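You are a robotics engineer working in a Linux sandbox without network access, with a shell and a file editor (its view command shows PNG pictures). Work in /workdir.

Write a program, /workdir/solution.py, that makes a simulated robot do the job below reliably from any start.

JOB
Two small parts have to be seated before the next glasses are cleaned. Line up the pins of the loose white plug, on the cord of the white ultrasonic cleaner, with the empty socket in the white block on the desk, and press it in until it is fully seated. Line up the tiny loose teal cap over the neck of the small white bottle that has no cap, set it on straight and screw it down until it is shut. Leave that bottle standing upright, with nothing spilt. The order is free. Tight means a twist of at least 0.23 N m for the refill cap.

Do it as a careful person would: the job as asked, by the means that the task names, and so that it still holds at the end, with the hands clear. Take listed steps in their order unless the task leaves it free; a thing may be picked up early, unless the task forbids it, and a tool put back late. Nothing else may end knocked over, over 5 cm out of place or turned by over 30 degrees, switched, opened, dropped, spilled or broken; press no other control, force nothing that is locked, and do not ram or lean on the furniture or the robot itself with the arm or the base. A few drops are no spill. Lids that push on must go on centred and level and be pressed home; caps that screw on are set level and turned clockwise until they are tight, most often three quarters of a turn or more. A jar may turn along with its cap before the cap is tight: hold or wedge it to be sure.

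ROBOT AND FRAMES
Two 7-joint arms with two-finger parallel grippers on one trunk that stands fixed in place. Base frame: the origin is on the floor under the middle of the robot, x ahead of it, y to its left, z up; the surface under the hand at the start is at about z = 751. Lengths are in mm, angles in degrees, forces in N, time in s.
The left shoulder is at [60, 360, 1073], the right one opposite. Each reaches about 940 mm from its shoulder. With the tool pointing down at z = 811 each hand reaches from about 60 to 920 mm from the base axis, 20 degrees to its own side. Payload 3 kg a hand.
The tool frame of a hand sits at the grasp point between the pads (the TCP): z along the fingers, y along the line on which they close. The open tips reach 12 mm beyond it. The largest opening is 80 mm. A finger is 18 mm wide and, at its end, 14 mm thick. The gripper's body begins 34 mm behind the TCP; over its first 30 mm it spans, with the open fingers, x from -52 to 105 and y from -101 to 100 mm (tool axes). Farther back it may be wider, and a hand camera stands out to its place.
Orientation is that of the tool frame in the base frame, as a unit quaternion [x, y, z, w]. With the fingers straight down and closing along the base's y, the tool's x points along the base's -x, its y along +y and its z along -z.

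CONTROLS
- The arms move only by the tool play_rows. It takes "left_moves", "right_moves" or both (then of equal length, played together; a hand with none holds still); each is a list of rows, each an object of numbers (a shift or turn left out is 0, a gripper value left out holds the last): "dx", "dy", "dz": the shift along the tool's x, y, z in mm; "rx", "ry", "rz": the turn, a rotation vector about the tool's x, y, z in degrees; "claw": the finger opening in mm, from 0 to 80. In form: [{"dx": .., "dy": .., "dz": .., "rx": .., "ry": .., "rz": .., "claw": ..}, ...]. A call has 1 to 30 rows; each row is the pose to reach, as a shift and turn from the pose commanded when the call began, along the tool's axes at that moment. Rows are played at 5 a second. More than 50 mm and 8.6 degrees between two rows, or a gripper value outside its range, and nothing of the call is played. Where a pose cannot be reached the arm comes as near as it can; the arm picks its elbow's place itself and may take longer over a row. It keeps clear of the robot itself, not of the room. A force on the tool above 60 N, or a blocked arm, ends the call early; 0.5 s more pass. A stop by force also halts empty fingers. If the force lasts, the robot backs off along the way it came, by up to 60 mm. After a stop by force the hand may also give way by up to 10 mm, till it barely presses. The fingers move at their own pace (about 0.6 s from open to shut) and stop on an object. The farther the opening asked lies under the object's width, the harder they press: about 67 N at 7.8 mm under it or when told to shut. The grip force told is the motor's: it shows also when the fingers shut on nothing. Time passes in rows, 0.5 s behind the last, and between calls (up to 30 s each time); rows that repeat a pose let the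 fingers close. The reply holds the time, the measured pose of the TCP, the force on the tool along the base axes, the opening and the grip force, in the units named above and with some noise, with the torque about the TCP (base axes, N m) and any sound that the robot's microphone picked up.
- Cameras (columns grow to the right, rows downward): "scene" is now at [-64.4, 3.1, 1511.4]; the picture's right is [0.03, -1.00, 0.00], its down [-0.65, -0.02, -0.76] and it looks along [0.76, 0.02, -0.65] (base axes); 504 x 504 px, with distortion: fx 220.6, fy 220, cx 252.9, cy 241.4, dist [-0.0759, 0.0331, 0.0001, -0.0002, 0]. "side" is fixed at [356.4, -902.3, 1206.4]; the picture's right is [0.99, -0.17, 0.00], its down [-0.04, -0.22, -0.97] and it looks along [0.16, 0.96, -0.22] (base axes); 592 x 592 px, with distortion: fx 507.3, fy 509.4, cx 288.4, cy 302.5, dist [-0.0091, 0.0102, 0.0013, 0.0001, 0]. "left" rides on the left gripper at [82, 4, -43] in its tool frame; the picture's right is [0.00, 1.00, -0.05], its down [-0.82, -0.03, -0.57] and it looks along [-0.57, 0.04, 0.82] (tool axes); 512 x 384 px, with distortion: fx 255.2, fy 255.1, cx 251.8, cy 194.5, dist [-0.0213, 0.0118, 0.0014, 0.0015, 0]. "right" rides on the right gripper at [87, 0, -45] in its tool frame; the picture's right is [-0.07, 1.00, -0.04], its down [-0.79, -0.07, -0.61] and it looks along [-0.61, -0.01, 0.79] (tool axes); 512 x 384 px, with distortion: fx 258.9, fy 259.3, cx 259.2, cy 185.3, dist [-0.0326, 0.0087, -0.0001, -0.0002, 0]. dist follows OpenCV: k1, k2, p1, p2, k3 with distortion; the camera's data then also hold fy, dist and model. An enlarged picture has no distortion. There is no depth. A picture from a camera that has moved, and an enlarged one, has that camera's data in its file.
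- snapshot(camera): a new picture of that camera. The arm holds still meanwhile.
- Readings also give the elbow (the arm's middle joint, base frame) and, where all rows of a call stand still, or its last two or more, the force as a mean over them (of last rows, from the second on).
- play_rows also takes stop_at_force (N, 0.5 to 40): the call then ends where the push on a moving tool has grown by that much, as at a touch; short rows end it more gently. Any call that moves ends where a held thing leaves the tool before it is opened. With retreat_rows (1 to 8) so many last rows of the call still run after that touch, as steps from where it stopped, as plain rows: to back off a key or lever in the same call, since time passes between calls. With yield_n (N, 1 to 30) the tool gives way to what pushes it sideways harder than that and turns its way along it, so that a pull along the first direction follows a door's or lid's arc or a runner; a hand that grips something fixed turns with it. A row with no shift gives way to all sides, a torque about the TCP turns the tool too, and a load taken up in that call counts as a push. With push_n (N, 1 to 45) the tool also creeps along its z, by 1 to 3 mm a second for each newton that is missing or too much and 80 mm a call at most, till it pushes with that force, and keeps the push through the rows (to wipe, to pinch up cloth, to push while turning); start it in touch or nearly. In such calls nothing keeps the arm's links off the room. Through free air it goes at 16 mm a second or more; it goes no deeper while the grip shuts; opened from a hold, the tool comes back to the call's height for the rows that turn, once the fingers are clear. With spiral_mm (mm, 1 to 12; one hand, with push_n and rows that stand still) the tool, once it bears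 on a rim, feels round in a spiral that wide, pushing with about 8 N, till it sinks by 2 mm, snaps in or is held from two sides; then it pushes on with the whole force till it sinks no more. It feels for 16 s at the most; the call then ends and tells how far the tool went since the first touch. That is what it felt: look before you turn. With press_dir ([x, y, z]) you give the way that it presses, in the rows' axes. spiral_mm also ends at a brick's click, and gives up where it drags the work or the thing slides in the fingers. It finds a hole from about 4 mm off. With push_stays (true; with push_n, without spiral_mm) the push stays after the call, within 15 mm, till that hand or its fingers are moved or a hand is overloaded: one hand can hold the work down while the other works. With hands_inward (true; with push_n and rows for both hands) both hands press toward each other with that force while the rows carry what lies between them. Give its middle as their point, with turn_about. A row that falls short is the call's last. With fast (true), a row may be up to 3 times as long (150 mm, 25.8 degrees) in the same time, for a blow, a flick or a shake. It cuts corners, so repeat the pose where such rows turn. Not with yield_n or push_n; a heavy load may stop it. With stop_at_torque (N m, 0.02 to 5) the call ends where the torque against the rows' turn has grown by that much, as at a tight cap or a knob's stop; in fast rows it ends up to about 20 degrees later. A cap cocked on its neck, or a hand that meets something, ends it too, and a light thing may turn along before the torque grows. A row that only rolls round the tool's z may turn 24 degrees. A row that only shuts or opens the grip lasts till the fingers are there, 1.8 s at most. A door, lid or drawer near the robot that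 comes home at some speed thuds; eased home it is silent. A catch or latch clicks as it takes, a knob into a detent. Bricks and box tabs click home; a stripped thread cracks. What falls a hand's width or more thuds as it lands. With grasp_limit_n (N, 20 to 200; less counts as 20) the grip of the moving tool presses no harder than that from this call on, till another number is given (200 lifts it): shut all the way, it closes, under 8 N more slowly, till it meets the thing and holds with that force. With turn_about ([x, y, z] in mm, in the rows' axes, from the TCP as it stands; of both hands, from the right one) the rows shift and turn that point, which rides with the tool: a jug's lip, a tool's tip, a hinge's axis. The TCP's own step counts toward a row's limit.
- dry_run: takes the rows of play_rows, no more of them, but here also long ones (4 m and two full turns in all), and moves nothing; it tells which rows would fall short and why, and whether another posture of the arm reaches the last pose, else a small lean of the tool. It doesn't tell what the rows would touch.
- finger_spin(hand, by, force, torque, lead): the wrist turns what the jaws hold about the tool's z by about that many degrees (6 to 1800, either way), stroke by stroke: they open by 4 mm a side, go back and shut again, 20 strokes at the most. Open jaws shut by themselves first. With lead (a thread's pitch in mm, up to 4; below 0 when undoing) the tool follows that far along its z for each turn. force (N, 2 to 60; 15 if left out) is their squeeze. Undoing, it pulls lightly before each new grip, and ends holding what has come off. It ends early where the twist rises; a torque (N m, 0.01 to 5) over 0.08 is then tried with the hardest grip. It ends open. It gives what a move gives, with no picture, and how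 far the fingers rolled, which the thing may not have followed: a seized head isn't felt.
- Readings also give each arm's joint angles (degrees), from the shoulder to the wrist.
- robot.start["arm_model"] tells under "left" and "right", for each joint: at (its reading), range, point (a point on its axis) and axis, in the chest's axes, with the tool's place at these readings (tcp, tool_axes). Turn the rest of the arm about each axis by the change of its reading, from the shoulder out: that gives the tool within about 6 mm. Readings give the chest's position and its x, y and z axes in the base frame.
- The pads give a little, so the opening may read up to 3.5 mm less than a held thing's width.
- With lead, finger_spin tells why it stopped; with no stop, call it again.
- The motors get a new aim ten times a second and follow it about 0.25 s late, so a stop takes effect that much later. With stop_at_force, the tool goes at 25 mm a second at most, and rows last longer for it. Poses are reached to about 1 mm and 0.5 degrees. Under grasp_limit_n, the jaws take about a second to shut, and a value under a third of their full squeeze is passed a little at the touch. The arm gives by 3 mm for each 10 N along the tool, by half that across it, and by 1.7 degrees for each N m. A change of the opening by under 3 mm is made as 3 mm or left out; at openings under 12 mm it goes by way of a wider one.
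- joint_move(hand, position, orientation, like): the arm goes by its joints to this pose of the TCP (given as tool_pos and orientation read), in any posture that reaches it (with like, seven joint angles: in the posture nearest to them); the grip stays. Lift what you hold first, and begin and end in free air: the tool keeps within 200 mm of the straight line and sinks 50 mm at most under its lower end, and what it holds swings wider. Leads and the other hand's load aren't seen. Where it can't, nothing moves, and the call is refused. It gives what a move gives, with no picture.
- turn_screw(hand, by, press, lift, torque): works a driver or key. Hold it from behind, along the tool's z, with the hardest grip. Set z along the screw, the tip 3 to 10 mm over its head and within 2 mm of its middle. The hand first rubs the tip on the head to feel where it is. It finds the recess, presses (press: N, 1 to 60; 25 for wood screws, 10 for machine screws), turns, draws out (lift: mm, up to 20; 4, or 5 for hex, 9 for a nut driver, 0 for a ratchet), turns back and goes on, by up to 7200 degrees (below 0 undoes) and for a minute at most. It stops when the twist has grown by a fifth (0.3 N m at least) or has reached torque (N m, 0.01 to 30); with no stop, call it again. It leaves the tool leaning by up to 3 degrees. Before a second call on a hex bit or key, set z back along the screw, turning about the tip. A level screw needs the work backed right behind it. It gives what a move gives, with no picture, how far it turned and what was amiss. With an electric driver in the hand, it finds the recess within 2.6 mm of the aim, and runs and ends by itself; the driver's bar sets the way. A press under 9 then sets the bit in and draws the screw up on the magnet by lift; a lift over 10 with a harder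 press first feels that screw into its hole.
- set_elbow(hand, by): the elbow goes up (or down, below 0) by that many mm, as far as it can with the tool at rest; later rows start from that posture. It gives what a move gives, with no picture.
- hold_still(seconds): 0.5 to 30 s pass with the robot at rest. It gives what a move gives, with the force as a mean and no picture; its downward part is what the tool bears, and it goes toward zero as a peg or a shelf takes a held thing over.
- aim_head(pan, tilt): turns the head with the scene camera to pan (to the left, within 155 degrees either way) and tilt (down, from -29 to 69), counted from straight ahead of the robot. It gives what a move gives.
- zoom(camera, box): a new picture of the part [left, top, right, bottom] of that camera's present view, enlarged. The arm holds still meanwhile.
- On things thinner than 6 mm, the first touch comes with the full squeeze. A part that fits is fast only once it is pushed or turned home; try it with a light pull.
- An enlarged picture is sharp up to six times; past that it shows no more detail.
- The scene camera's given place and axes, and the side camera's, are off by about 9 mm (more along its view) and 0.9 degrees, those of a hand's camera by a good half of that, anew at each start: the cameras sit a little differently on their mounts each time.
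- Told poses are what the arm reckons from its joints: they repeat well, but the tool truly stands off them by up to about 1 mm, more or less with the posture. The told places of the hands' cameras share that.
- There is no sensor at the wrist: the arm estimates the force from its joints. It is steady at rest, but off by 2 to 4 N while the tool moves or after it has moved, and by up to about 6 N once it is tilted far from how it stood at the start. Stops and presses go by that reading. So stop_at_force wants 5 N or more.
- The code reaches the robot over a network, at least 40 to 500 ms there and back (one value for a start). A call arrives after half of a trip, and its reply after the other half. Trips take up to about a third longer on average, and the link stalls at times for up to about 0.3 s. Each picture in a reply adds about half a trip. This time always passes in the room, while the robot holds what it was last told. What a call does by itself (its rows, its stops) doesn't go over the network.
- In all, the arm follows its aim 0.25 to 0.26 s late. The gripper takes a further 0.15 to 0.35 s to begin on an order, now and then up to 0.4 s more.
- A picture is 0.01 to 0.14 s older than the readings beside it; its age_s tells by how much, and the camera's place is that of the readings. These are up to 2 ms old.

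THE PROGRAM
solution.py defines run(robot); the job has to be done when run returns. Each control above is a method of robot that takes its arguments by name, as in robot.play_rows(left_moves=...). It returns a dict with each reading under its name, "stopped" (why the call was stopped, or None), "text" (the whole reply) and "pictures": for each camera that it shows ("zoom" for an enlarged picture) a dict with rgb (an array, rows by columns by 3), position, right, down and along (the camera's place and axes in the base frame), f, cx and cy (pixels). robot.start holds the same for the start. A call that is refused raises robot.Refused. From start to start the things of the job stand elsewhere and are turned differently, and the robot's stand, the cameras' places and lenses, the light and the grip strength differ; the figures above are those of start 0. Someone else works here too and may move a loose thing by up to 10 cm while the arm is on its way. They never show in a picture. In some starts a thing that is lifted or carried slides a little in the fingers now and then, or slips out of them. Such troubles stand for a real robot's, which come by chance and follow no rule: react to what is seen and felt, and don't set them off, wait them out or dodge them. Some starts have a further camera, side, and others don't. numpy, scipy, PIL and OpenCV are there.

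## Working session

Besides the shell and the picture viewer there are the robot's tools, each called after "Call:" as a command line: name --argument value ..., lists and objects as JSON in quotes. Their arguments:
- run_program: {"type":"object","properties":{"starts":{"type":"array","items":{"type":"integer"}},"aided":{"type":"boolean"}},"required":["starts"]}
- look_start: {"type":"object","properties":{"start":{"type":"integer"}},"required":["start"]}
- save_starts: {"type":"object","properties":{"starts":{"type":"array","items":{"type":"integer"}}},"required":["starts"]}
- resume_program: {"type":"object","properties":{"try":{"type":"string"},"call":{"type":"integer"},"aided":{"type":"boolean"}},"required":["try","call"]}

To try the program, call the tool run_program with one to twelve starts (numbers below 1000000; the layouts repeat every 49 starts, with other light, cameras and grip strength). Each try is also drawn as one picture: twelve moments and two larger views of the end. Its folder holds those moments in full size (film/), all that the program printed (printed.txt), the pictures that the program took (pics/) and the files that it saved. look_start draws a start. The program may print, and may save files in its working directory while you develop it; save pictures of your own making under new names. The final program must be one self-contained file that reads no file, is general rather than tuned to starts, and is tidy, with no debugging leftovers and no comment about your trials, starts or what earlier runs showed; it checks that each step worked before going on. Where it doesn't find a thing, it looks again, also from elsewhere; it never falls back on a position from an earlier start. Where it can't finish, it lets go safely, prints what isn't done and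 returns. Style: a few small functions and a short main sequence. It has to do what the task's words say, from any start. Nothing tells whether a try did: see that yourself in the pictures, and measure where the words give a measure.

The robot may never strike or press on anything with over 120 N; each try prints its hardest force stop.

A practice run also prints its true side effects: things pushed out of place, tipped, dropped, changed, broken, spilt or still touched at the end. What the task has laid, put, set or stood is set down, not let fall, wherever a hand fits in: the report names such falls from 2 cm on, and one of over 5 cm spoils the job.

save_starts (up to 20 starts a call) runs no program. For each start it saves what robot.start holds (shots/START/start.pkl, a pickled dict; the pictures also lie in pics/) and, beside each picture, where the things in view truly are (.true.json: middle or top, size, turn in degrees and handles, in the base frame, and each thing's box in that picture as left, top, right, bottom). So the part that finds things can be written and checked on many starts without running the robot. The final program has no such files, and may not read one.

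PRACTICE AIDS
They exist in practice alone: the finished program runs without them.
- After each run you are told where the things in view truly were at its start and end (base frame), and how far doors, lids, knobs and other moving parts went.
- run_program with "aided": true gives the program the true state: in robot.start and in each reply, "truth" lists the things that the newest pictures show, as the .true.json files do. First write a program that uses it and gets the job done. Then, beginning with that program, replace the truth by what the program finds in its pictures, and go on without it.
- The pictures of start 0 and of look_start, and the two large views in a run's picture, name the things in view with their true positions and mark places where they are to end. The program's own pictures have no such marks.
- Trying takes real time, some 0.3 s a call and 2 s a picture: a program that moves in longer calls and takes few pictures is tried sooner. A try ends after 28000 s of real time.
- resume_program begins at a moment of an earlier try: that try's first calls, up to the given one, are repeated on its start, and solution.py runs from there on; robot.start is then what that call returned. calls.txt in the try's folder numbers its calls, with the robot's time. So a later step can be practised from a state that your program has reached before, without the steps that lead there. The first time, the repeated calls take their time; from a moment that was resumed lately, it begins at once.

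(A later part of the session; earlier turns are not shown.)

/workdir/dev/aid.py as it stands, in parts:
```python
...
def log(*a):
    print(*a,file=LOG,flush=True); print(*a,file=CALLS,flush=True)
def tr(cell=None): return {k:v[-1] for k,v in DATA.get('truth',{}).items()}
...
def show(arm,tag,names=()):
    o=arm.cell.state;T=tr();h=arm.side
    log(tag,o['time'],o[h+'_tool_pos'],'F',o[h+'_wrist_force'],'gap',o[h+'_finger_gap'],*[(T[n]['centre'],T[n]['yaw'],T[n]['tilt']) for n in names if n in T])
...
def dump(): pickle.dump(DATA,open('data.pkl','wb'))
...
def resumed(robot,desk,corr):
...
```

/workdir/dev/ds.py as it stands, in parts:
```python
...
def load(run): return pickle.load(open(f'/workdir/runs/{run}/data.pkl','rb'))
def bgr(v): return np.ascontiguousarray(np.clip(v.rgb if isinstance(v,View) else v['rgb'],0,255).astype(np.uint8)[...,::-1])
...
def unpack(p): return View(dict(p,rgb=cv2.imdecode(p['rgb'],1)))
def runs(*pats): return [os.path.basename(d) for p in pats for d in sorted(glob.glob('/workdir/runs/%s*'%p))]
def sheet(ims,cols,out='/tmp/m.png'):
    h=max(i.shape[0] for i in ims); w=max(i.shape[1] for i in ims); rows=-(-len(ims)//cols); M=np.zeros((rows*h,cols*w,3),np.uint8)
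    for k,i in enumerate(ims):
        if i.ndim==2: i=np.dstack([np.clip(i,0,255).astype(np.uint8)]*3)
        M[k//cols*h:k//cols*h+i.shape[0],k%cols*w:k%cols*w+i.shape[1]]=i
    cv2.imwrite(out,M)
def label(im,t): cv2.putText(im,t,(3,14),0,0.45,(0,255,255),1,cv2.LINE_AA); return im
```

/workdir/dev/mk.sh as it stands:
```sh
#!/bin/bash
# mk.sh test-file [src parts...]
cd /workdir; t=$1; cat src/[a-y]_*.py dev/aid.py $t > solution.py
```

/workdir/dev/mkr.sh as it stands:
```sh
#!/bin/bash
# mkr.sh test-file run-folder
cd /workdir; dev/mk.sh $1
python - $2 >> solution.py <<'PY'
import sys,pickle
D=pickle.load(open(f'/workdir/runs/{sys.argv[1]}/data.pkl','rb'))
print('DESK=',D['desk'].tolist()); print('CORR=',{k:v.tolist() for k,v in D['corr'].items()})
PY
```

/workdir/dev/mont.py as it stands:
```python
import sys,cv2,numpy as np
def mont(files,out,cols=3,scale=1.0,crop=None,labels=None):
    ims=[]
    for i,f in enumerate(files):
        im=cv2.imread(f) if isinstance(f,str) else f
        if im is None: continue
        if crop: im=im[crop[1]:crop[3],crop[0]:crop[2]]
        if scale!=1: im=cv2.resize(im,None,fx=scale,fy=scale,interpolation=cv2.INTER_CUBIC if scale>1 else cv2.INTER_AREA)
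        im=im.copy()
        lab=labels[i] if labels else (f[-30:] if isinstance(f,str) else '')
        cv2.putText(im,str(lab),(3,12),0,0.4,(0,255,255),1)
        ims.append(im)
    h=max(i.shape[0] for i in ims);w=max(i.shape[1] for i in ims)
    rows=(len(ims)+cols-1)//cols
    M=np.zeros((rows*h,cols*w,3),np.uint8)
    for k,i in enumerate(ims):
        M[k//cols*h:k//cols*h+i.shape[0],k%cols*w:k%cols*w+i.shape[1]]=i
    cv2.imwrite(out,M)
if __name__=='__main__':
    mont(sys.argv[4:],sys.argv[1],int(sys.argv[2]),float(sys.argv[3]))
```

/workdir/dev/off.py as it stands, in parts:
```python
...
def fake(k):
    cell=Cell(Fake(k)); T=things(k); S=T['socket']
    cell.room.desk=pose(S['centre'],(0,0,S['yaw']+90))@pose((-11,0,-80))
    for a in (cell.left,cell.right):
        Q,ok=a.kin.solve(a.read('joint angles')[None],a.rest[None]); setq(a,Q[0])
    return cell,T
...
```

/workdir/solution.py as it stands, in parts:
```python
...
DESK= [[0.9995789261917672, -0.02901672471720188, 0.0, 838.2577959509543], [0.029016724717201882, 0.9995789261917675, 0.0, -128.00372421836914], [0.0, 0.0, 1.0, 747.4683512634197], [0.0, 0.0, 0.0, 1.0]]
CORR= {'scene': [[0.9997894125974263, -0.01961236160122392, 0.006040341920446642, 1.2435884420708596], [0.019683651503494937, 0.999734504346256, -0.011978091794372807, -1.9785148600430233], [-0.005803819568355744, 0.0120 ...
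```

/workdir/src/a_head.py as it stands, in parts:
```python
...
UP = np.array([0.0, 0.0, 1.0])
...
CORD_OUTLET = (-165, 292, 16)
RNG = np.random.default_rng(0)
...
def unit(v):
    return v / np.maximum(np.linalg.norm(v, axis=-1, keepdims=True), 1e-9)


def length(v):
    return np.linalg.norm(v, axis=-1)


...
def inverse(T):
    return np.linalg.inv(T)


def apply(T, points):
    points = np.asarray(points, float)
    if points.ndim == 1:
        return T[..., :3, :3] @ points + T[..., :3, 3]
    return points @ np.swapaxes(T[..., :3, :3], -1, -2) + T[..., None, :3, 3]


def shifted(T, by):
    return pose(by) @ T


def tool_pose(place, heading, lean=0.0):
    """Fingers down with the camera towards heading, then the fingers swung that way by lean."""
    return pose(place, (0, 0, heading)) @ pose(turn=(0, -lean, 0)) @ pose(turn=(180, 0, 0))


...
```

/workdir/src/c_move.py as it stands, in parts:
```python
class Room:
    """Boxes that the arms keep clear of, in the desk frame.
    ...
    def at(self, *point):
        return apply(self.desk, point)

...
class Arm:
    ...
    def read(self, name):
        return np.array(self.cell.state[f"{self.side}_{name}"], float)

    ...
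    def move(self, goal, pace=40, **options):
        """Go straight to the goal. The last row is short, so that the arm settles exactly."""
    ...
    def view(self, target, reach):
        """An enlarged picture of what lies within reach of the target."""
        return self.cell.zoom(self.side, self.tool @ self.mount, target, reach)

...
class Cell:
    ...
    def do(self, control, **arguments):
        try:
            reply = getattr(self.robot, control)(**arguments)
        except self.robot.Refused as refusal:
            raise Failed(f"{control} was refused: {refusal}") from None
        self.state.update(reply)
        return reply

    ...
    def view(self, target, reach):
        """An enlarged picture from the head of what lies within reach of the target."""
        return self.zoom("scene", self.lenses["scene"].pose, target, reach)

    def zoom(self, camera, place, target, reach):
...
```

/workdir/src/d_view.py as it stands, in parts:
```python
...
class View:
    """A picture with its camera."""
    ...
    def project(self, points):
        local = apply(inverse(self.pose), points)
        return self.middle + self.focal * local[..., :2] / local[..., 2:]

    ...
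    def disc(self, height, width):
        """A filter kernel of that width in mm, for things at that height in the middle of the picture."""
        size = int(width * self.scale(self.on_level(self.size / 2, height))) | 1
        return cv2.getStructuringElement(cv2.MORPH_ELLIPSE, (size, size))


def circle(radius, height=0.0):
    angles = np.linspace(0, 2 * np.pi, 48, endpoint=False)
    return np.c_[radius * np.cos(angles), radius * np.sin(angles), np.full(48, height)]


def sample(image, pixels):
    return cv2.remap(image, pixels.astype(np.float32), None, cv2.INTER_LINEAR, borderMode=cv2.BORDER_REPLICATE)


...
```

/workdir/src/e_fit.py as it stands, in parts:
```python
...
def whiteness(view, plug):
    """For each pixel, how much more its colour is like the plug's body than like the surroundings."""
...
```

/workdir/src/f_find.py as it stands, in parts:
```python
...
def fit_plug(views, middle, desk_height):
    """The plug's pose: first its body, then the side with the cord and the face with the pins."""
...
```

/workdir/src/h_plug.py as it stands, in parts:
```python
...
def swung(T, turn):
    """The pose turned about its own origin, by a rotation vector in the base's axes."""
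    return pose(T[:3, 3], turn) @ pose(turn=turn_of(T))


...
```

Call:
resume_program --try "030_start3" --call 119 --aided true

```text
start 3: the program ran to its end; ended at 184 s after 28 calls; force stops 0; side effects: bath plug is still touched; picture: runs/034_start3/film.png
truly, at the start (base frame, mm): ultrasonic cleaner plug middle [569.0, -2.0, 768.0], turned 23.0 degrees; socket middle [849.0, -127.0, 827.0], turned -88.0 degrees; refill bottle middle [513.0, -113.0, 799.0], turned -179.0 degrees; cleaner start button middle [591.0, 200.0, 831.0], slid to -0.0 (shut 0.0, open 2.0); cleaner lid middle [651.0, 262.0, 840.0], turned to -0.0 degrees (shut 0.0, open 98.0); ultrasonic cleaner middle [640.0, 261.0, 790.0], turned -88.0 degrees; keyboard middle [866.0, 224.0, 1036.0], turned -88.0 degrees; ultrasonic cleaner cord middle [662.0, 7.0, 773.0]; refill cap middle [452.0, -20.0, 755.0], turned -102.0 degrees; reading glasses middle [788.0, 166.0, 771.0], turned -80.0 degrees
truly, at the end (base frame, mm): ultrasonic cleaner plug middle [644.0, -4.0, 1158.0], turned -89.0 degrees; socket middle [849.0, -127.0, 827.0], turned -88.0 degrees; refill bottle middle [513.0, -113.0, 799.0], turned -179.0 degrees; ultrasonic cleaner cord middle [633.0, 26.0, 971.0]; desk lamp middle [974.0, -319.0, 975.0], turned -108.0 degrees; keyboard middle [866.0, 224.0, 1036.0], turned -88.0 degrees; cleaner lid middle [638.0, 220.0, 864.0], turned to -0.0 degrees (shut 0.0, open 98.0); ultrasonic cleaner middle [624.0, 209.0, 815.0], turned -104.0 degrees; computer mouse middle [1031.0, 29.0, 1042.0], turned -92.0 degrees; refill cap middle [452.0, -20.0, 755.0], turned -102.0 degrees
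truly, parts that move: cleaner start button slides from 0 (shut) to 2 (open) mm: -0 at the start, -0 to -0 on the way, -0 at the end; cleaner lid turns from 0 (shut) to 98 (open) degrees: -0 at the start, -0 to -0 on the way, -0 at the end; top pedestal drawer slides from 0 (shut) to 455 (open) mm: 0 at the start, 0 to 0 on the way, 0 at the end; reading glasses right temple turns from 88 (shut) to 0 (open) degrees: 0 at the start, 0 to 0 on the way, 0 at the end; reading glasses left temple turns from 84 (shut) to 0 (open) degrees: 0 at the start, 0 to 0 on the way, 0 at the end; desk lamp switch slides from 0 (shut) to 2 (open) mm: -0 at the start, -0 to -0 on the way, -0 at the end
```

```bash
cd /workdir && cut -c1-200 runs/034_start3/log.txt; python dev/mont.py /tmp/m.png 4 0.62 $(ls runs/034_start3/pics/*zoom.png | tail -12)
```

```text
(-195, 110, 190) 253 157.9 [634.0, -23.5, 941.3] F [-2.8, -0.9, -0.2] gap 36.1 ([640.0, 261.0, 790.0], -88.0, 0)
(-200, 130, 260) 294 160.2 [629.1, -4.1, 1011.6] F [-1.9, 1.0, -2.4] gap 36.1 ([640.0, 261.0, 790.0], -88.0, 0)
(-200, 130, 290) 320 161.7 [629.0, -3.9, 1040.7] F [-0.7, 0.6, -2.3] gap 36.1 ([640.0, 261.0, 790.0], -88.0, 0)
(-200, 130, 320) 346 163.1 [628.7, -4.1, 1071.9] F [-2.1, 0.3, -2.8] gap 36.1 ([623.0, 239.0, 790.0], -100.0, 0)
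(-150, 30, 220) 332 166.6 [681.5, -102.3, 971.4] F [-1.9, 2.0, 1.0] gap 36.1 ([623.0, 239.0, 790.0], -100.0, 0)
(-61, 0, 80) 316 170.5 [770.6, -129.2, 831.0] F [-3.5, 1.1, 0.6] gap 36.1 ([628.0, 233.0, 790.0], -97.0, 0)
(-36, 0, 80) 325 172.0 [796.4, -129.8, 831.2] F [-3.6, 1.7, 1.2] gap 36.1 ([634.0, 227.0, 790.0], -94.0, 0)
(-180, 30, 250) 351 176.7 [651.9, -103.3, 1001.4] F [-2.2, 0.3, -0.2] gap 36.1 ([634.0, 227.0, 790.0], -94.0, 0)
(-200, 130, 350) 372 179.9 [629.3, -3.7, 1100.9] F [-2.5, 1.0, -1.1] gap 36.1 ([621.0, 211.0, 791.0], -103.0, 1)
(-200, 130, 370) 390 181.2 [629.1, -3.6, 1121.5] F [-3.0, -1.2, -2.4] gap 36.1 ([621.0, 214.0, 800.0], -103.0, 6)
(-200, 130, 390) 409 182.5 [628.6, -4.6, 1141.1] F [-2.6, 0.3, -2.3] gap 36.1 ([622.0, 217.0, 808.0], -104.0, 11)
(-200, 130, 410) 427 183.8 [628.8, -4.0, 1161.6] F [-1.5, 1.3, -2.7] gap 36.1 ([624.0, 210.0, 815.0], -104.0, 16)
```

View /tmp/m.png

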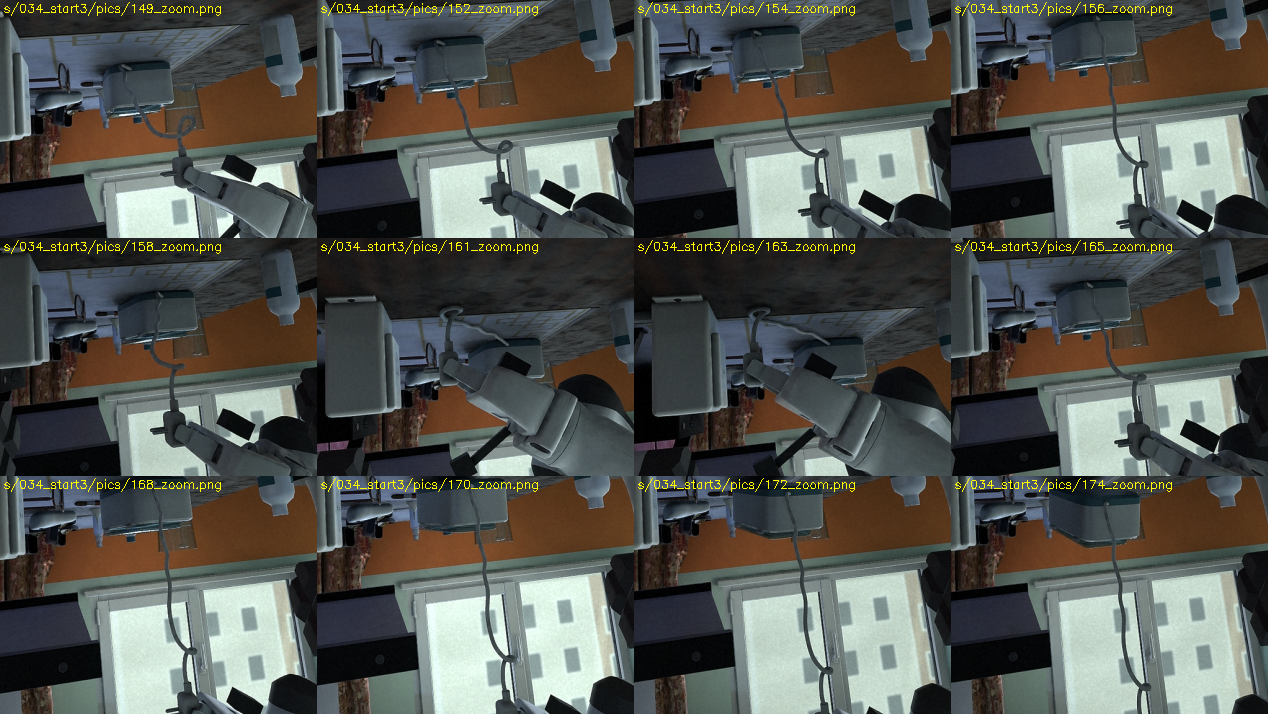

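```bash
cd /workdir && cat > /tmp/c.py <<'EOF'
exec(open('/workdir/dev/ds.py').read())
rows=[]
for k in range(49):
    cell,T=fake(k); S=T['socket']; p=T['ultrasonic cleaner plug']; h=(p['yaw']-S['yaw']-180)%360
    pics=cell.robot.start['pictures']; best=None
    g=np.mgrid[100:-380:-2.6,330:-40:-2.6]; P=apply(cell.room.desk,np.dstack([g[0],g[1],g[0]*0+20]))
    for n in ('scene',):
        v=View(pics[n]); loc=apply(inverse(v.pose),P); xy=loc[...,:2]/loc[...,2:]; r2=(xy**2).sum(-1,keepdims=True); d=pics[n].get('dist',[0,0])
        px=v.middle+v.focal*xy*(1+d[0]*r2+d[1]*r2**2)
        im=cv2.remap(np.asarray(pics[n]['rgb'],np.float32),px.astype(np.float32),None,cv2.INTER_CUBIC)
    w=np.log(im+20)@np.float32((1.3,0.7,-1.2)); lo,hi=np.percentile(w[40:130,20:100],(20,99.5)); 
    im=np.clip((im-np.percentile(im[40:130,20:100],3,axis=(0,1)))/np.ptp(np.percentile(im[40:130,20:100],(3,99.7),axis=(0,1)),axis=0)*255,0,255).astype(np.uint8)[...,::-1].copy()
    rows.append((h,label(im,'%d h%d'%(k,h))))
rows.sort(key=lambda r:r[0]); sheet([r[1] for r in rows],10)
EOF
python /tmp/c.py
```

```text
(no output)
```

View /tmp/m.png

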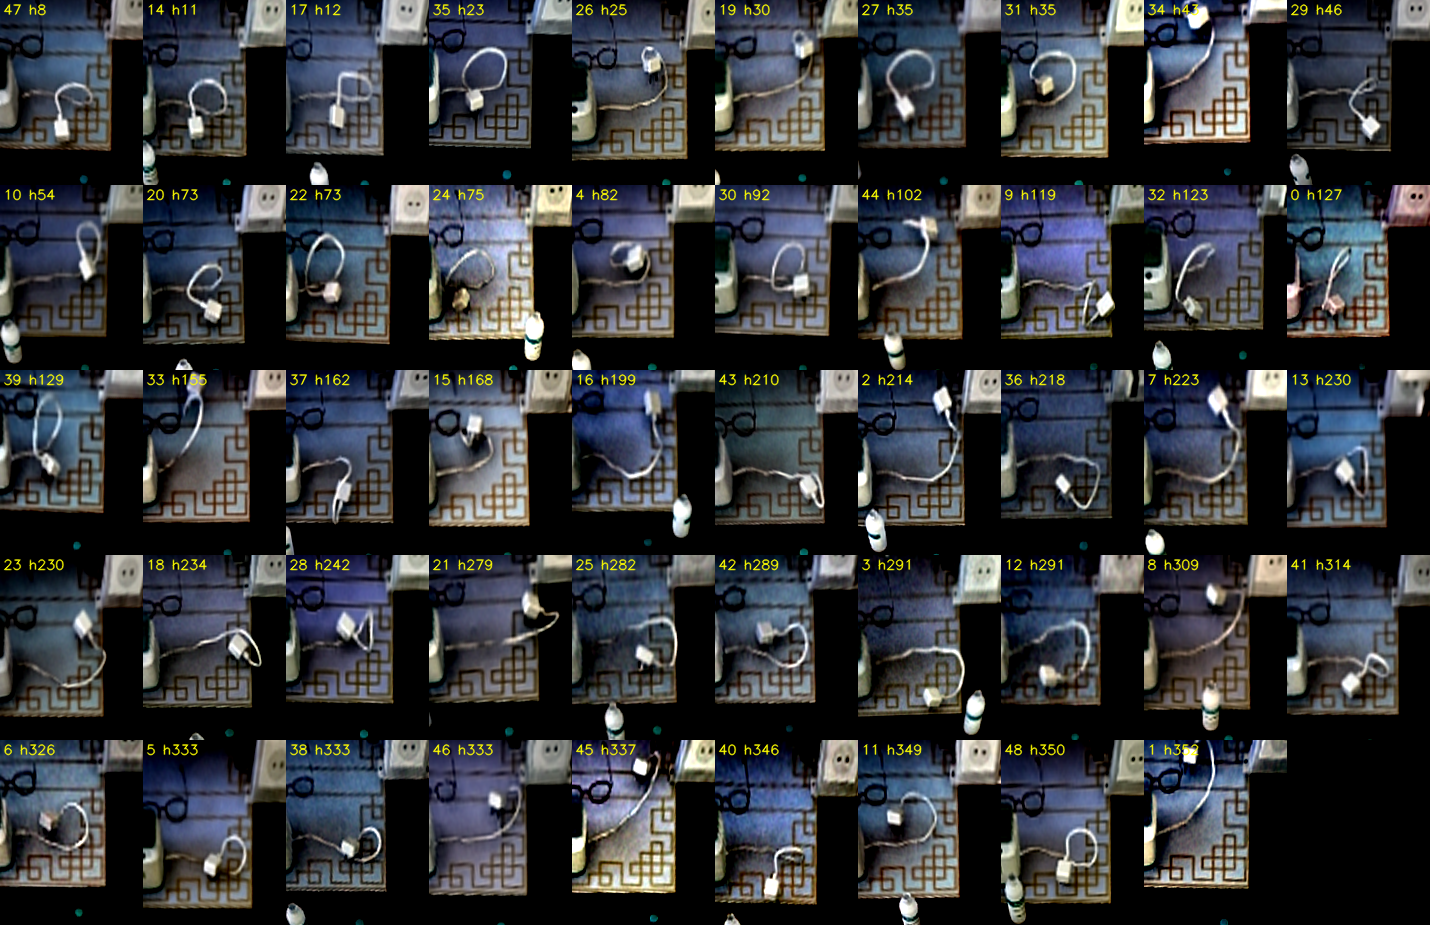

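```bash
cd /workdir && cat > dev/t4.py <<'EOF'
def run(robot):
    cell=resumed(robot,DESK,CORR); room=cell.room; arm=cell.left
    T=tool_pose(room.at(-150,-200,200),280,-20)
    cell.do('joint_move',hand='right',position=T[:3,3].tolist(),orientation=Rotation.from_matrix(T[:3,:3]).as_quat().tolist())
    N=['ultrasonic cleaner']
    def shot(tag):
        cell.right.view(room.at(-190,110,40),130); show(arm,tag,N)
    G=arm.tool; cur=[0]
    def go(yaw,p):
        arm.move(shifted(swung(G,yaw*UP),room.at(*p)-G[:3,3]),12); shot('%d %s'%(yaw,p))
    z=50
    for y,p in ((75,(-240,110,z)),(145,(-200,100,z)),(145,(-170,-40,z)),(145,(-200,100,z)),(0,(-260,130,z)),(-60,(-230,110,z)),(-110,(-210,100,z)),(-170,(-200,100,z)),(-170,(-170,-40,z)),(-170,(-200,100,z)),(-110,(-200,100,z)),(0,(-260,130,z))): go(y,p)
EOF
dev/mkr.sh dev/t4.py 030_start3
```

```text
(no output)
```

Call:
resume_program --try "030_start3" --call 116 --aided true

```text
start 3: the program ran to its end; ended at 183 s after 28 calls; force stops 0; side effects: bath tipped; bath plug is still touched; bath cord is still touched; picture: runs/035_start3/film.png
truly, at the start (base frame, mm): ultrasonic cleaner plug middle [569.0, -2.0, 768.0], turned 23.0 degrees; socket middle [849.0, -127.0, 827.0], turned -88.0 degrees; refill bottle middle [513.0, -113.0, 799.0], turned -179.0 degrees; cleaner start button middle [591.0, 200.0, 831.0], slid to -0.0 (shut 0.0, open 2.0); cleaner lid middle [651.0, 262.0, 840.0], turned to -0.0 degrees (shut 0.0, open 98.0); ultrasonic cleaner middle [640.0, 261.0, 790.0], turned -88.0 degrees; keyboard middle [866.0, 224.0, 1036.0], turned -88.0 degrees; ultrasonic cleaner cord middle [662.0, 7.0, 773.0]; refill cap middle [452.0, -20.0, 755.0], turned -102.0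 degrees; reading glasses middle [788.0, 166.0, 771.0], turned -80.0 degrees
truly, at the end (base frame, mm): ultrasonic cleaner plug middle [585.0, -16.0, 820.0], turned 24.0 degrees; socket middle [849.0, -127.0, 827.0], turned -88.0 degrees; refill bottle middle [513.0, -113.0, 799.0], turned -179.0 degrees; ultrasonic cleaner cord middle [626.0, -27.0, 850.0]; refill cap middle [452.0, -20.0, 755.0], turned -102.0 degrees; cleaner start button middle [495.0, 111.0, 761.0], slid to -0.0 (shut 0.0, open 2.0); cleaner lid middle [459.0, 161.0, 821.0], turned to 0.0 degrees (shut 0.0, open 98.0); ultrasonic cleaner middle [504.0, 183.0, 811.0], turned -63.0 degrees; reading glasses middle [788.0, 166.0, 771.0], turned -80.0 degrees; reading glasses left temple middle [885.0, 117.0, 770.0], turned to 0.0 degrees (shut 84.0, open 0.0); desk lamp middle [974.0, -319.0, 975.0], turned -108.0 degrees; top pedestal drawer middle [530.0, -142.0, 502.0], slid to 0.0 (shut 0.0, open 455.0); reading glasses right temple middle [863.0, 245.0, 770.0], turned to 0.0 degrees (shut 88.0, open 0.0); keyboard middle [866.0, 224.0, 1036.0], turned -88.0 degrees
truly, parts that move: cleaner start button slides from 0 (shut) to 2 (open) mm: -0 at the start, -0 to -0 on the way, -0 at the end; cleaner lid turns from 0 (shut) to 98 (open) degrees: -0 at the start, -0 to -0 on the way, 0 at the end; reading glasses left temple turns from 84 (shut) to 0 (open) degrees: 0 at the start, 0 to 0 on the way, 0 at the end; desk lamp switch slides from 0 (shut) to 2 (open) mm: -0 at the start, -0 to -0 on the way, -0 at the end; reading glasses right temple turns from 88 (shut) to 0 (open) degrees: 0 at the start, 0 to 0 on the way, 0 at the end; monitor power button slides from 0 (shut) to 2 (open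) mm: -0 at the start, -0 to -0 on the way, -0 at the end; computer power button slides from 0 (shut) to 2 (open) mm: -0 at the start, -0 to -0 on the way, -0 at the end; top pedestal drawer slides from 0 (shut) to 455 (open) mm: 0 at the start, 0 to 0 on the way, 0 at the end
```

```bash
cd /workdir && cut -c1-150 runs/035_start3/log.txt; cat > dev/last.py <<'EOF'
import sys,glob,cv2; sys.path.insert(0,'/workdir/dev')
from mont import mont
run,n,cols,scale=sys.argv[1],int(sys.argv[2]),int(sys.argv[3]),float(sys.argv[4])
fs=[f for d in sorted(glob.glob('/workdir/runs/%s*'%run)) for f in sorted(glob.glob(d+'/pics/*zoom.png'))[-n:]]
mont([cv2.imread(f)[::-1,::-1] if len(sys.argv)>5 else cv2.imread(f) for f in fs],'/tmp/m.png',cols,scale,labels=[f.split('/')[-3][9:]+' '+f[-12:-9] for f in fs])
EOF
python dev/last.py 035 12 4 0.62 flip
```

```text
75 (-240, 110, 50) 150.7 [595.3, -24.9, 797.4] F [0.5, -0.4, 1.2] gap 36.1 ([640.0, 261.0, 790.0], -88.0, 0)
145 (-200, 100, 50) 153.4 [635.3, -33.9, 798.0] F [0.6, -0.8, 1.2] gap 36.1 ([640.0, 261.0, 790.0], -88.0, 0)
   #6 play_ l 156.3 [662.9, -147.6, 797.5] F [-0.1, 1.8, -2.2] Tz -0.01 0.11 gap 36.1 41.8 [ 49.  80. -24.  30.  16.  77. 118.]  ['left hand out of re
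145 (-170, -40, 50) 156.3 [662.9, -147.6, 797.5] F [-0.1, 1.8, -2.2] gap 36.1 ([640.0, 261.0, 790.0], -88.0, 0)
145 (-200, 100, 50) 159.2 [636.1, -33.3, 797.9] F [-0.3, -0.8, -0.7] gap 36.1 ([640.0, 261.0, 790.0], -88.0, 0)
0 (-260, 130, 50) 163.9 [574.5, -5.8, 797.2] F [-0.3, 0.1, -0.2] gap 36.1 ([640.0, 261.0, 790.0], -88.0, 0)
-60 (-230, 110, 50) 166.3 [605.3, -24.3, 797.9] F [1.1, 3.5, 0.4] gap 36.1 ([640.0, 261.0, 790.0], -88.0, 0)
-110 (-210, 100, 50) 168.6 [625.5, -34.1, 797.1] F [1.1, 3.2, 0.6] gap 36.1 ([637.0, 251.0, 790.0], -92.0, 0)
-170 (-200, 100, 50) 171.1 [634.6, -34.5, 797.1] F [-1.5, 1.8, -1.2] gap 36.1 ([635.0, 235.0, 790.0], -95.0, 0)
   #18 play_ l 173.7 [657.5, -127.9, 797.3] F [0.2, 1.3, -1.2] Tz 0.22 0.09 gap 36.1 41.7 [  31.   83.   37.   26.  -40.   85. -190.]  ['left hand out
-170 (-170, -40, 50) 173.7 [657.5, -127.9, 797.3] F [0.2, 1.3, -1.2] gap 36.1 ([642.0, 156.0, 790.0], -100.0, 0)
-170 (-200, 100, 50) 176.4 [635.6, -34.0, 798.7] F [-0.9, -1.1, -0.4] gap 36.1 ([642.0, 156.0, 790.0], -100.0, 0)
-110 (-200, 100, 50) 178.9 [635.8, -34.5, 798.2] F [0.0, -0.5, 4.3] gap 36.1 ([640.0, 163.0, 790.0], -99.0, 0)
   #24 play_ l 183.1 [587.6, -18.6, 834.1] F [0.6, 2.4, 0.4] Tz 0.05 0.18 gap 36.1 41.9 [ 20.  35.  16. 109. -15.  31. -21.]  ['stopped in row 15 (lef
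0 (-260, 130, 50) 183.1 [587.6, -18.6, 834.1] F [0.6, 2.4, 0.4] gap 36.1 ([506.0, 184.0, 811.0], -66.0, 91)
```

View /tmp/m.png

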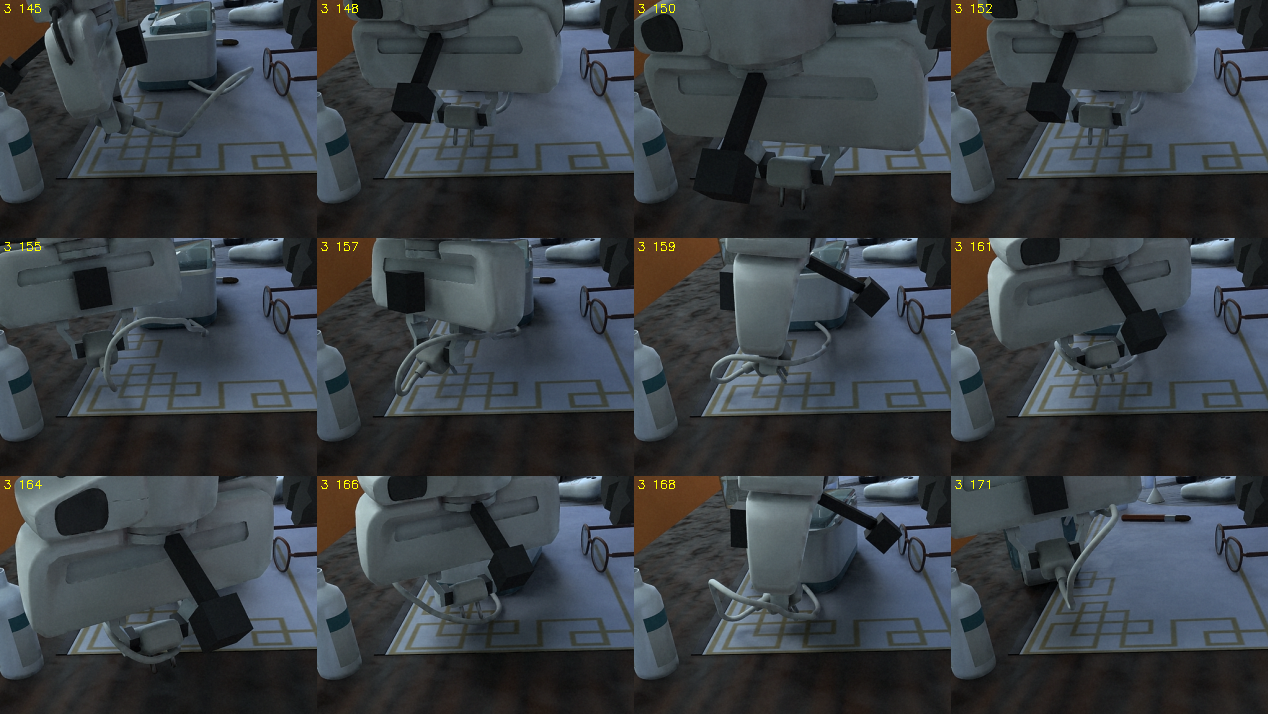

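```bash
cd /workdir && cat > /tmp/tr.py <<'EOF'
exec(open('/workdir/dev/ds.py').read())
def cordness(view, plug):
    white = cv2.medianBlur(whiteness(view, plug), 3)
    vote = np.clip(white * 6 - 1.5, -1, 1)
    vote[cv2.dilate(cv2.erode(vote, view.disc(plug[2, 3], 16)), view.disc(plug[2, 3], 22)) > 0] = 0
    vote = cv2.GaussianBlur(vote, (0, 0), 1.5)
    vote[[0, -1]] = vote[:, [0, -1]] = 0
    return vote
def trace_cord(room, views, plug):
    maps, outlet = [cordness(view, plug) for view in views], room.at(*CORD_OUTLET)
    cords, scores = apply(plug, [(0, -24, 2), (0, -34, 2)])[None], np.zeros(1)
    best=(-1e9,None)
    for n in range(48):
        parents = RNG.integers(len(cords), size=30000)
        last = unit(cords[parents, -1] - cords[parents, -2])
        ahead = unit(last + RNG.normal(0, 0.3, last.shape))
        points = cords[parents, -1:] + ahead[:, None] * np.array([[3.3], [6.7], [10]])
        scores = scores[parents] + sum(sample(m, view.project(points)).mean(1) for m, view in zip(maps, views))
        scores -= 3 * length(ahead - last) ** 2 + np.maximum(0, room.desk[2, 3] - points[:, -1, 2])
        scores -= np.maximum(0,length(points[:,-1]-outlet)-(44-n)*10)/5
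        order = np.argsort(-scores)
        keep = order[np.sort(np.unique((points[order, -1] // 4) @ (1, 1e3, 1e6), return_index=True)[1])[:800]]
        cords, scores = np.concatenate([cords[parents[keep]], points[keep, -1:]], 1), scores[keep]
        end=scores-length(cords[:,-1]-outlet)/2
        if n>25 and end.max()>best[0]: best=(end.max(),cords[end.argmax()])
    return best
if __name__=='__main__':
  ims=[]
  for r in runs(*sys.argv[1:]):
    D=load(r)
    for e in D.get('cord',[])[:1]:
        room=Room(); room.desk=D['desk']; views=[unpack(v) for v in e['views']]
        t=time.time(); s,c=trace_cord(room,views,e['plug'])
        L=apply(inverse(room.desk),c)[::-1]; d=np.diff(L,axis=0); az=np.degrees(np.unwrap(np.arctan2(d[:,1],d[:,0])))
        k=int(r.split('start')[1])%49
        print(r,k,len(views),'score %.0f len %d T %.0f'%(s,len(c)*10-20,az[-1]+90),L[0].round(),'zmax %d'%L[:,2].max(),'%.1fs'%(time.time()-t))
        for v in views[1:3]:
            im=bgr(v); im=np.clip(im*(200/np.percentile(im,98)),0,255).astype(np.uint8)
            for p in v.project(c): cv2.circle(im,tuple(p.round().astype(int)),2,(0,0,255),-1)
            ims.append(label(cv2.resize(im,None,fx=.45,fy=.45,interpolation=cv2.INTER_AREA),str(k)))
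  sheet(ims,6)
EOF
python /tmp/tr.py 028 029 030
```

```text
028_start13 13 4 score 59 len 390 T 140 [-165.  292.   17.] zmax 75 1.8s
028_start32 32 4 score 17 len 450 T 337 [-166.  293.   17.] zmax 62 1.7s
029_start106 8 4 score 65 len 370 T 217 [-161.  287.   14.] zmax 22 1.8s
029_start107 9 4 score 69 len 380 T 23 [-163.  291.   15.] zmax 57 1.8s
029_start121 23 4 score 30 len 450 T 141 [-165.  292.   16.] zmax 104 1.8s
029_start131 33 3 score 36 len 370 T 63 [-169.  298.   16.] zmax 118 1.4s
029_start132 34 4 score 49 len 380 T 307 [-163.  294.   17.] zmax 24 1.7s
029_start133 35 4 score 82 len 380 T 293 [-163.  288.   15.] zmax 56 1.6s
029_start134 36 4 score 65 len 390 T -226 [-164.  294.   16.] zmax 48 1.6s
029_start138 40 4 score 65 len 380 T -105 [-162.  289.   15.] zmax 72 1.7s
029_start140 42 4 score 81 len 380 T 201 [-164.  291.   17.] zmax 40 1.7s
029_start143 45 4 score 56 len 370 T 248 [-164.  291.   16.] zmax 26 1.7s
029_start144 46 4 score 77 len 390 T 245 [-166.  294.   17.] zmax 22 1.7s
029_start99 1 4 score 67 len 380 T 252 [-163.  291.   16.] zmax 27 1.7s
030_start0 0 4 score 82 len 380 T -322 [-162.  289.   16.] zmax 99 1.7s
030_start3 3 4 score 78 len 390 T -159 [-166.  294.   16.] zmax 52 1.6s
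030_start38 38 4 score 26 len 390 T 242 [-163.  292.   17.] zmax 24 1.7s
030_start4 4 4 score 52 len 380 T 352 [-162.  291.   14.] zmax 26 1.7s
```

View /tmp/m.png

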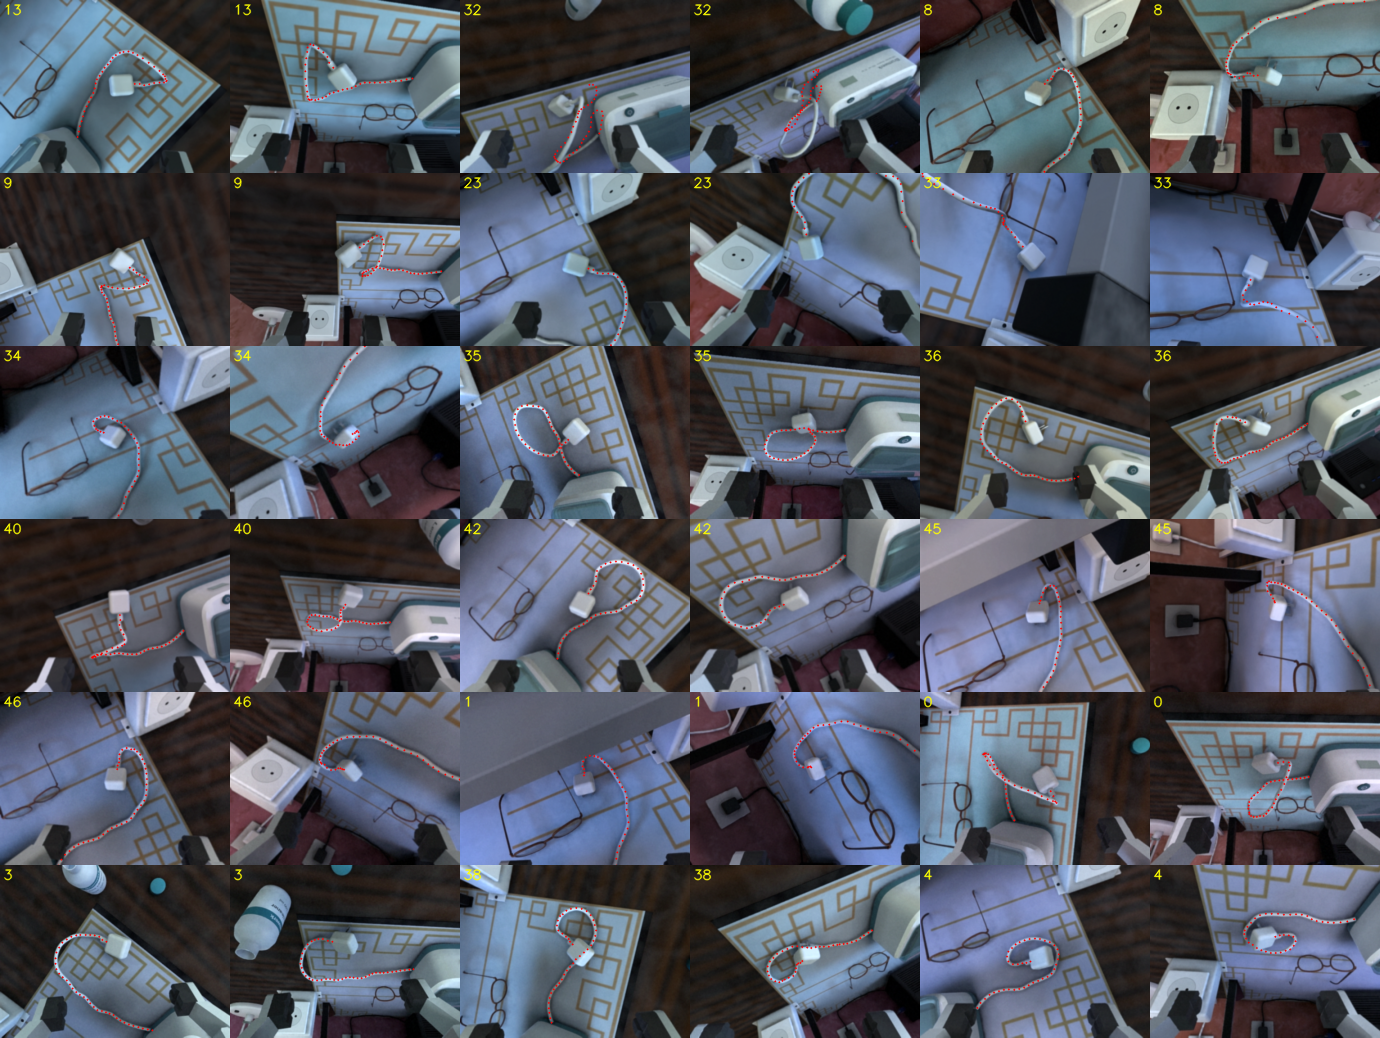

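```bash
cd /workdir && cat > /tmp/tw.py <<'EOF'
import sys
src=open('/tmp/tr.py').read().split("if __name__")[0]; exec(src)
def writhe(cord,plug):
    line=np.r_[plug[:3,3]+np.outer(np.geomspace(3000,1,40),UP),cord,cord[-1]-np.outer(np.geomspace(5,3000,30),UP)]
    line=ndimage.zoom(line,(3,1),order=1)
    mid,step=(line[1:]+line[:-1])/2,np.diff(line,axis=0)
    r=mid[:,None]-mid
    return np.degrees(((np.cross(step[:,None],step)*r).sum(2)/(length(r)**3+1)).sum()/2)
def twist(cord,plug):
    t=unit(np.diff(cord[::-1],axis=0)); n=UP.copy()
    for a,b in zip(t[:-1],t[1:]):
        n=unit(n-a*(n@a)); n=n-(n@b)/(1+a@b)*(a+b)
    return np.degrees(np.arctan2(np.cross(n,plug[:3,2])@t[-1],n@plug[:3,2]))
rows=[]
for r in runs(*sys.argv[1:]):
    D=load(r); k=int(r.split('start')[1])%49
    for e in D.get('cord',[])[:1]:
        room=Room(); room.desk=D['desk']; views=[unpack(v) for v in e['views']]; plug=e['plug']
        if r<'030': 
            f=D['fit_plug'][-1]; plug=fit_plug([unpack(v) for v in f['views']],f['middle'],f['z']).place
        s,c=trace_cord(room,views,plug)
        P=inverse(room.desk)@plug; h=np.degrees(np.arctan2(-P[1,1],-P[0,1]))%360
        pickle.dump((P,apply(inverse(room.desk),c)),open(f'/workdir/dev/cord{k}.pkl','wb'))
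        rows.append((h,'%2d h %3.0f score %.0f len %d  -Wr %4.0f  psi(mod) %4.0f twist %4.0f tilt %.0f'%(k,h,s,len(c)*10-20,-writhe(c,plug),(180-h+180)%360-180,twist(c,plug),np.degrees(np.arccos(P[2,2])))))
for r in sorted(rows): print(r[1])
EOF
python /tmp/tw.py 028 029 030
```

```text
35 h  24 score 78 len 390  -Wr -207  psi(mod)  156 twist   33 tilt 17
34 h  34 score 47 len 390  -Wr -297  psi(mod)  146 twist  -22 tilt 26
 4 h  82 score 51 len 380  -Wr -281  psi(mod)   98 twist   19 tilt 29
 9 h 114 score 62 len 380  -Wr -199  psi(mod)   66 twist  159 tilt 32
 0 h 128 score 79 len 380  -Wr -286  psi(mod)   52 twist   70 tilt 18
33 h 153 score 41 len 440  -Wr -215  psi(mod)   27 twist   18 tilt 12
36 h 220 score 67 len 390  -Wr  298  psi(mod)  -40 twist   89 tilt 70
32 h 229 score 36 len 440  -Wr  185  psi(mod)  -49 twist   61 tilt 55
13 h 230 score 56 len 380  -Wr  342  psi(mod)  -50 twist   88 tilt 27
23 h 230 score 32 len 450  -Wr -223  psi(mod)  -50 twist  -96 tilt 25
42 h 288 score 77 len 380  -Wr -119  psi(mod) -108 twist   32 tilt 16
 3 h 291 score 80 len 380  -Wr  244  psi(mod) -111 twist   37 tilt 25
 8 h 310 score 77 len 380  -Wr -215  psi(mod) -130 twist  -36 tilt 28
38 h 332 score 26 len 390  -Wr -187  psi(mod) -152 twist   10 tilt 28
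46 h 333 score 75 len 390  -Wr -203  psi(mod) -153 twist  -18 tilt 28
45 h 337 score 58 len 370  -Wr -248  psi(mod) -157 twist  -47 tilt 29
40 h 345 score 69 len 390  -Wr  -31  psi(mod) -165 twist  175 tilt 1
 1 h 351 score 65 len 400  -Wr -306  psi(mod) -171 twist  -73 tilt 29
```

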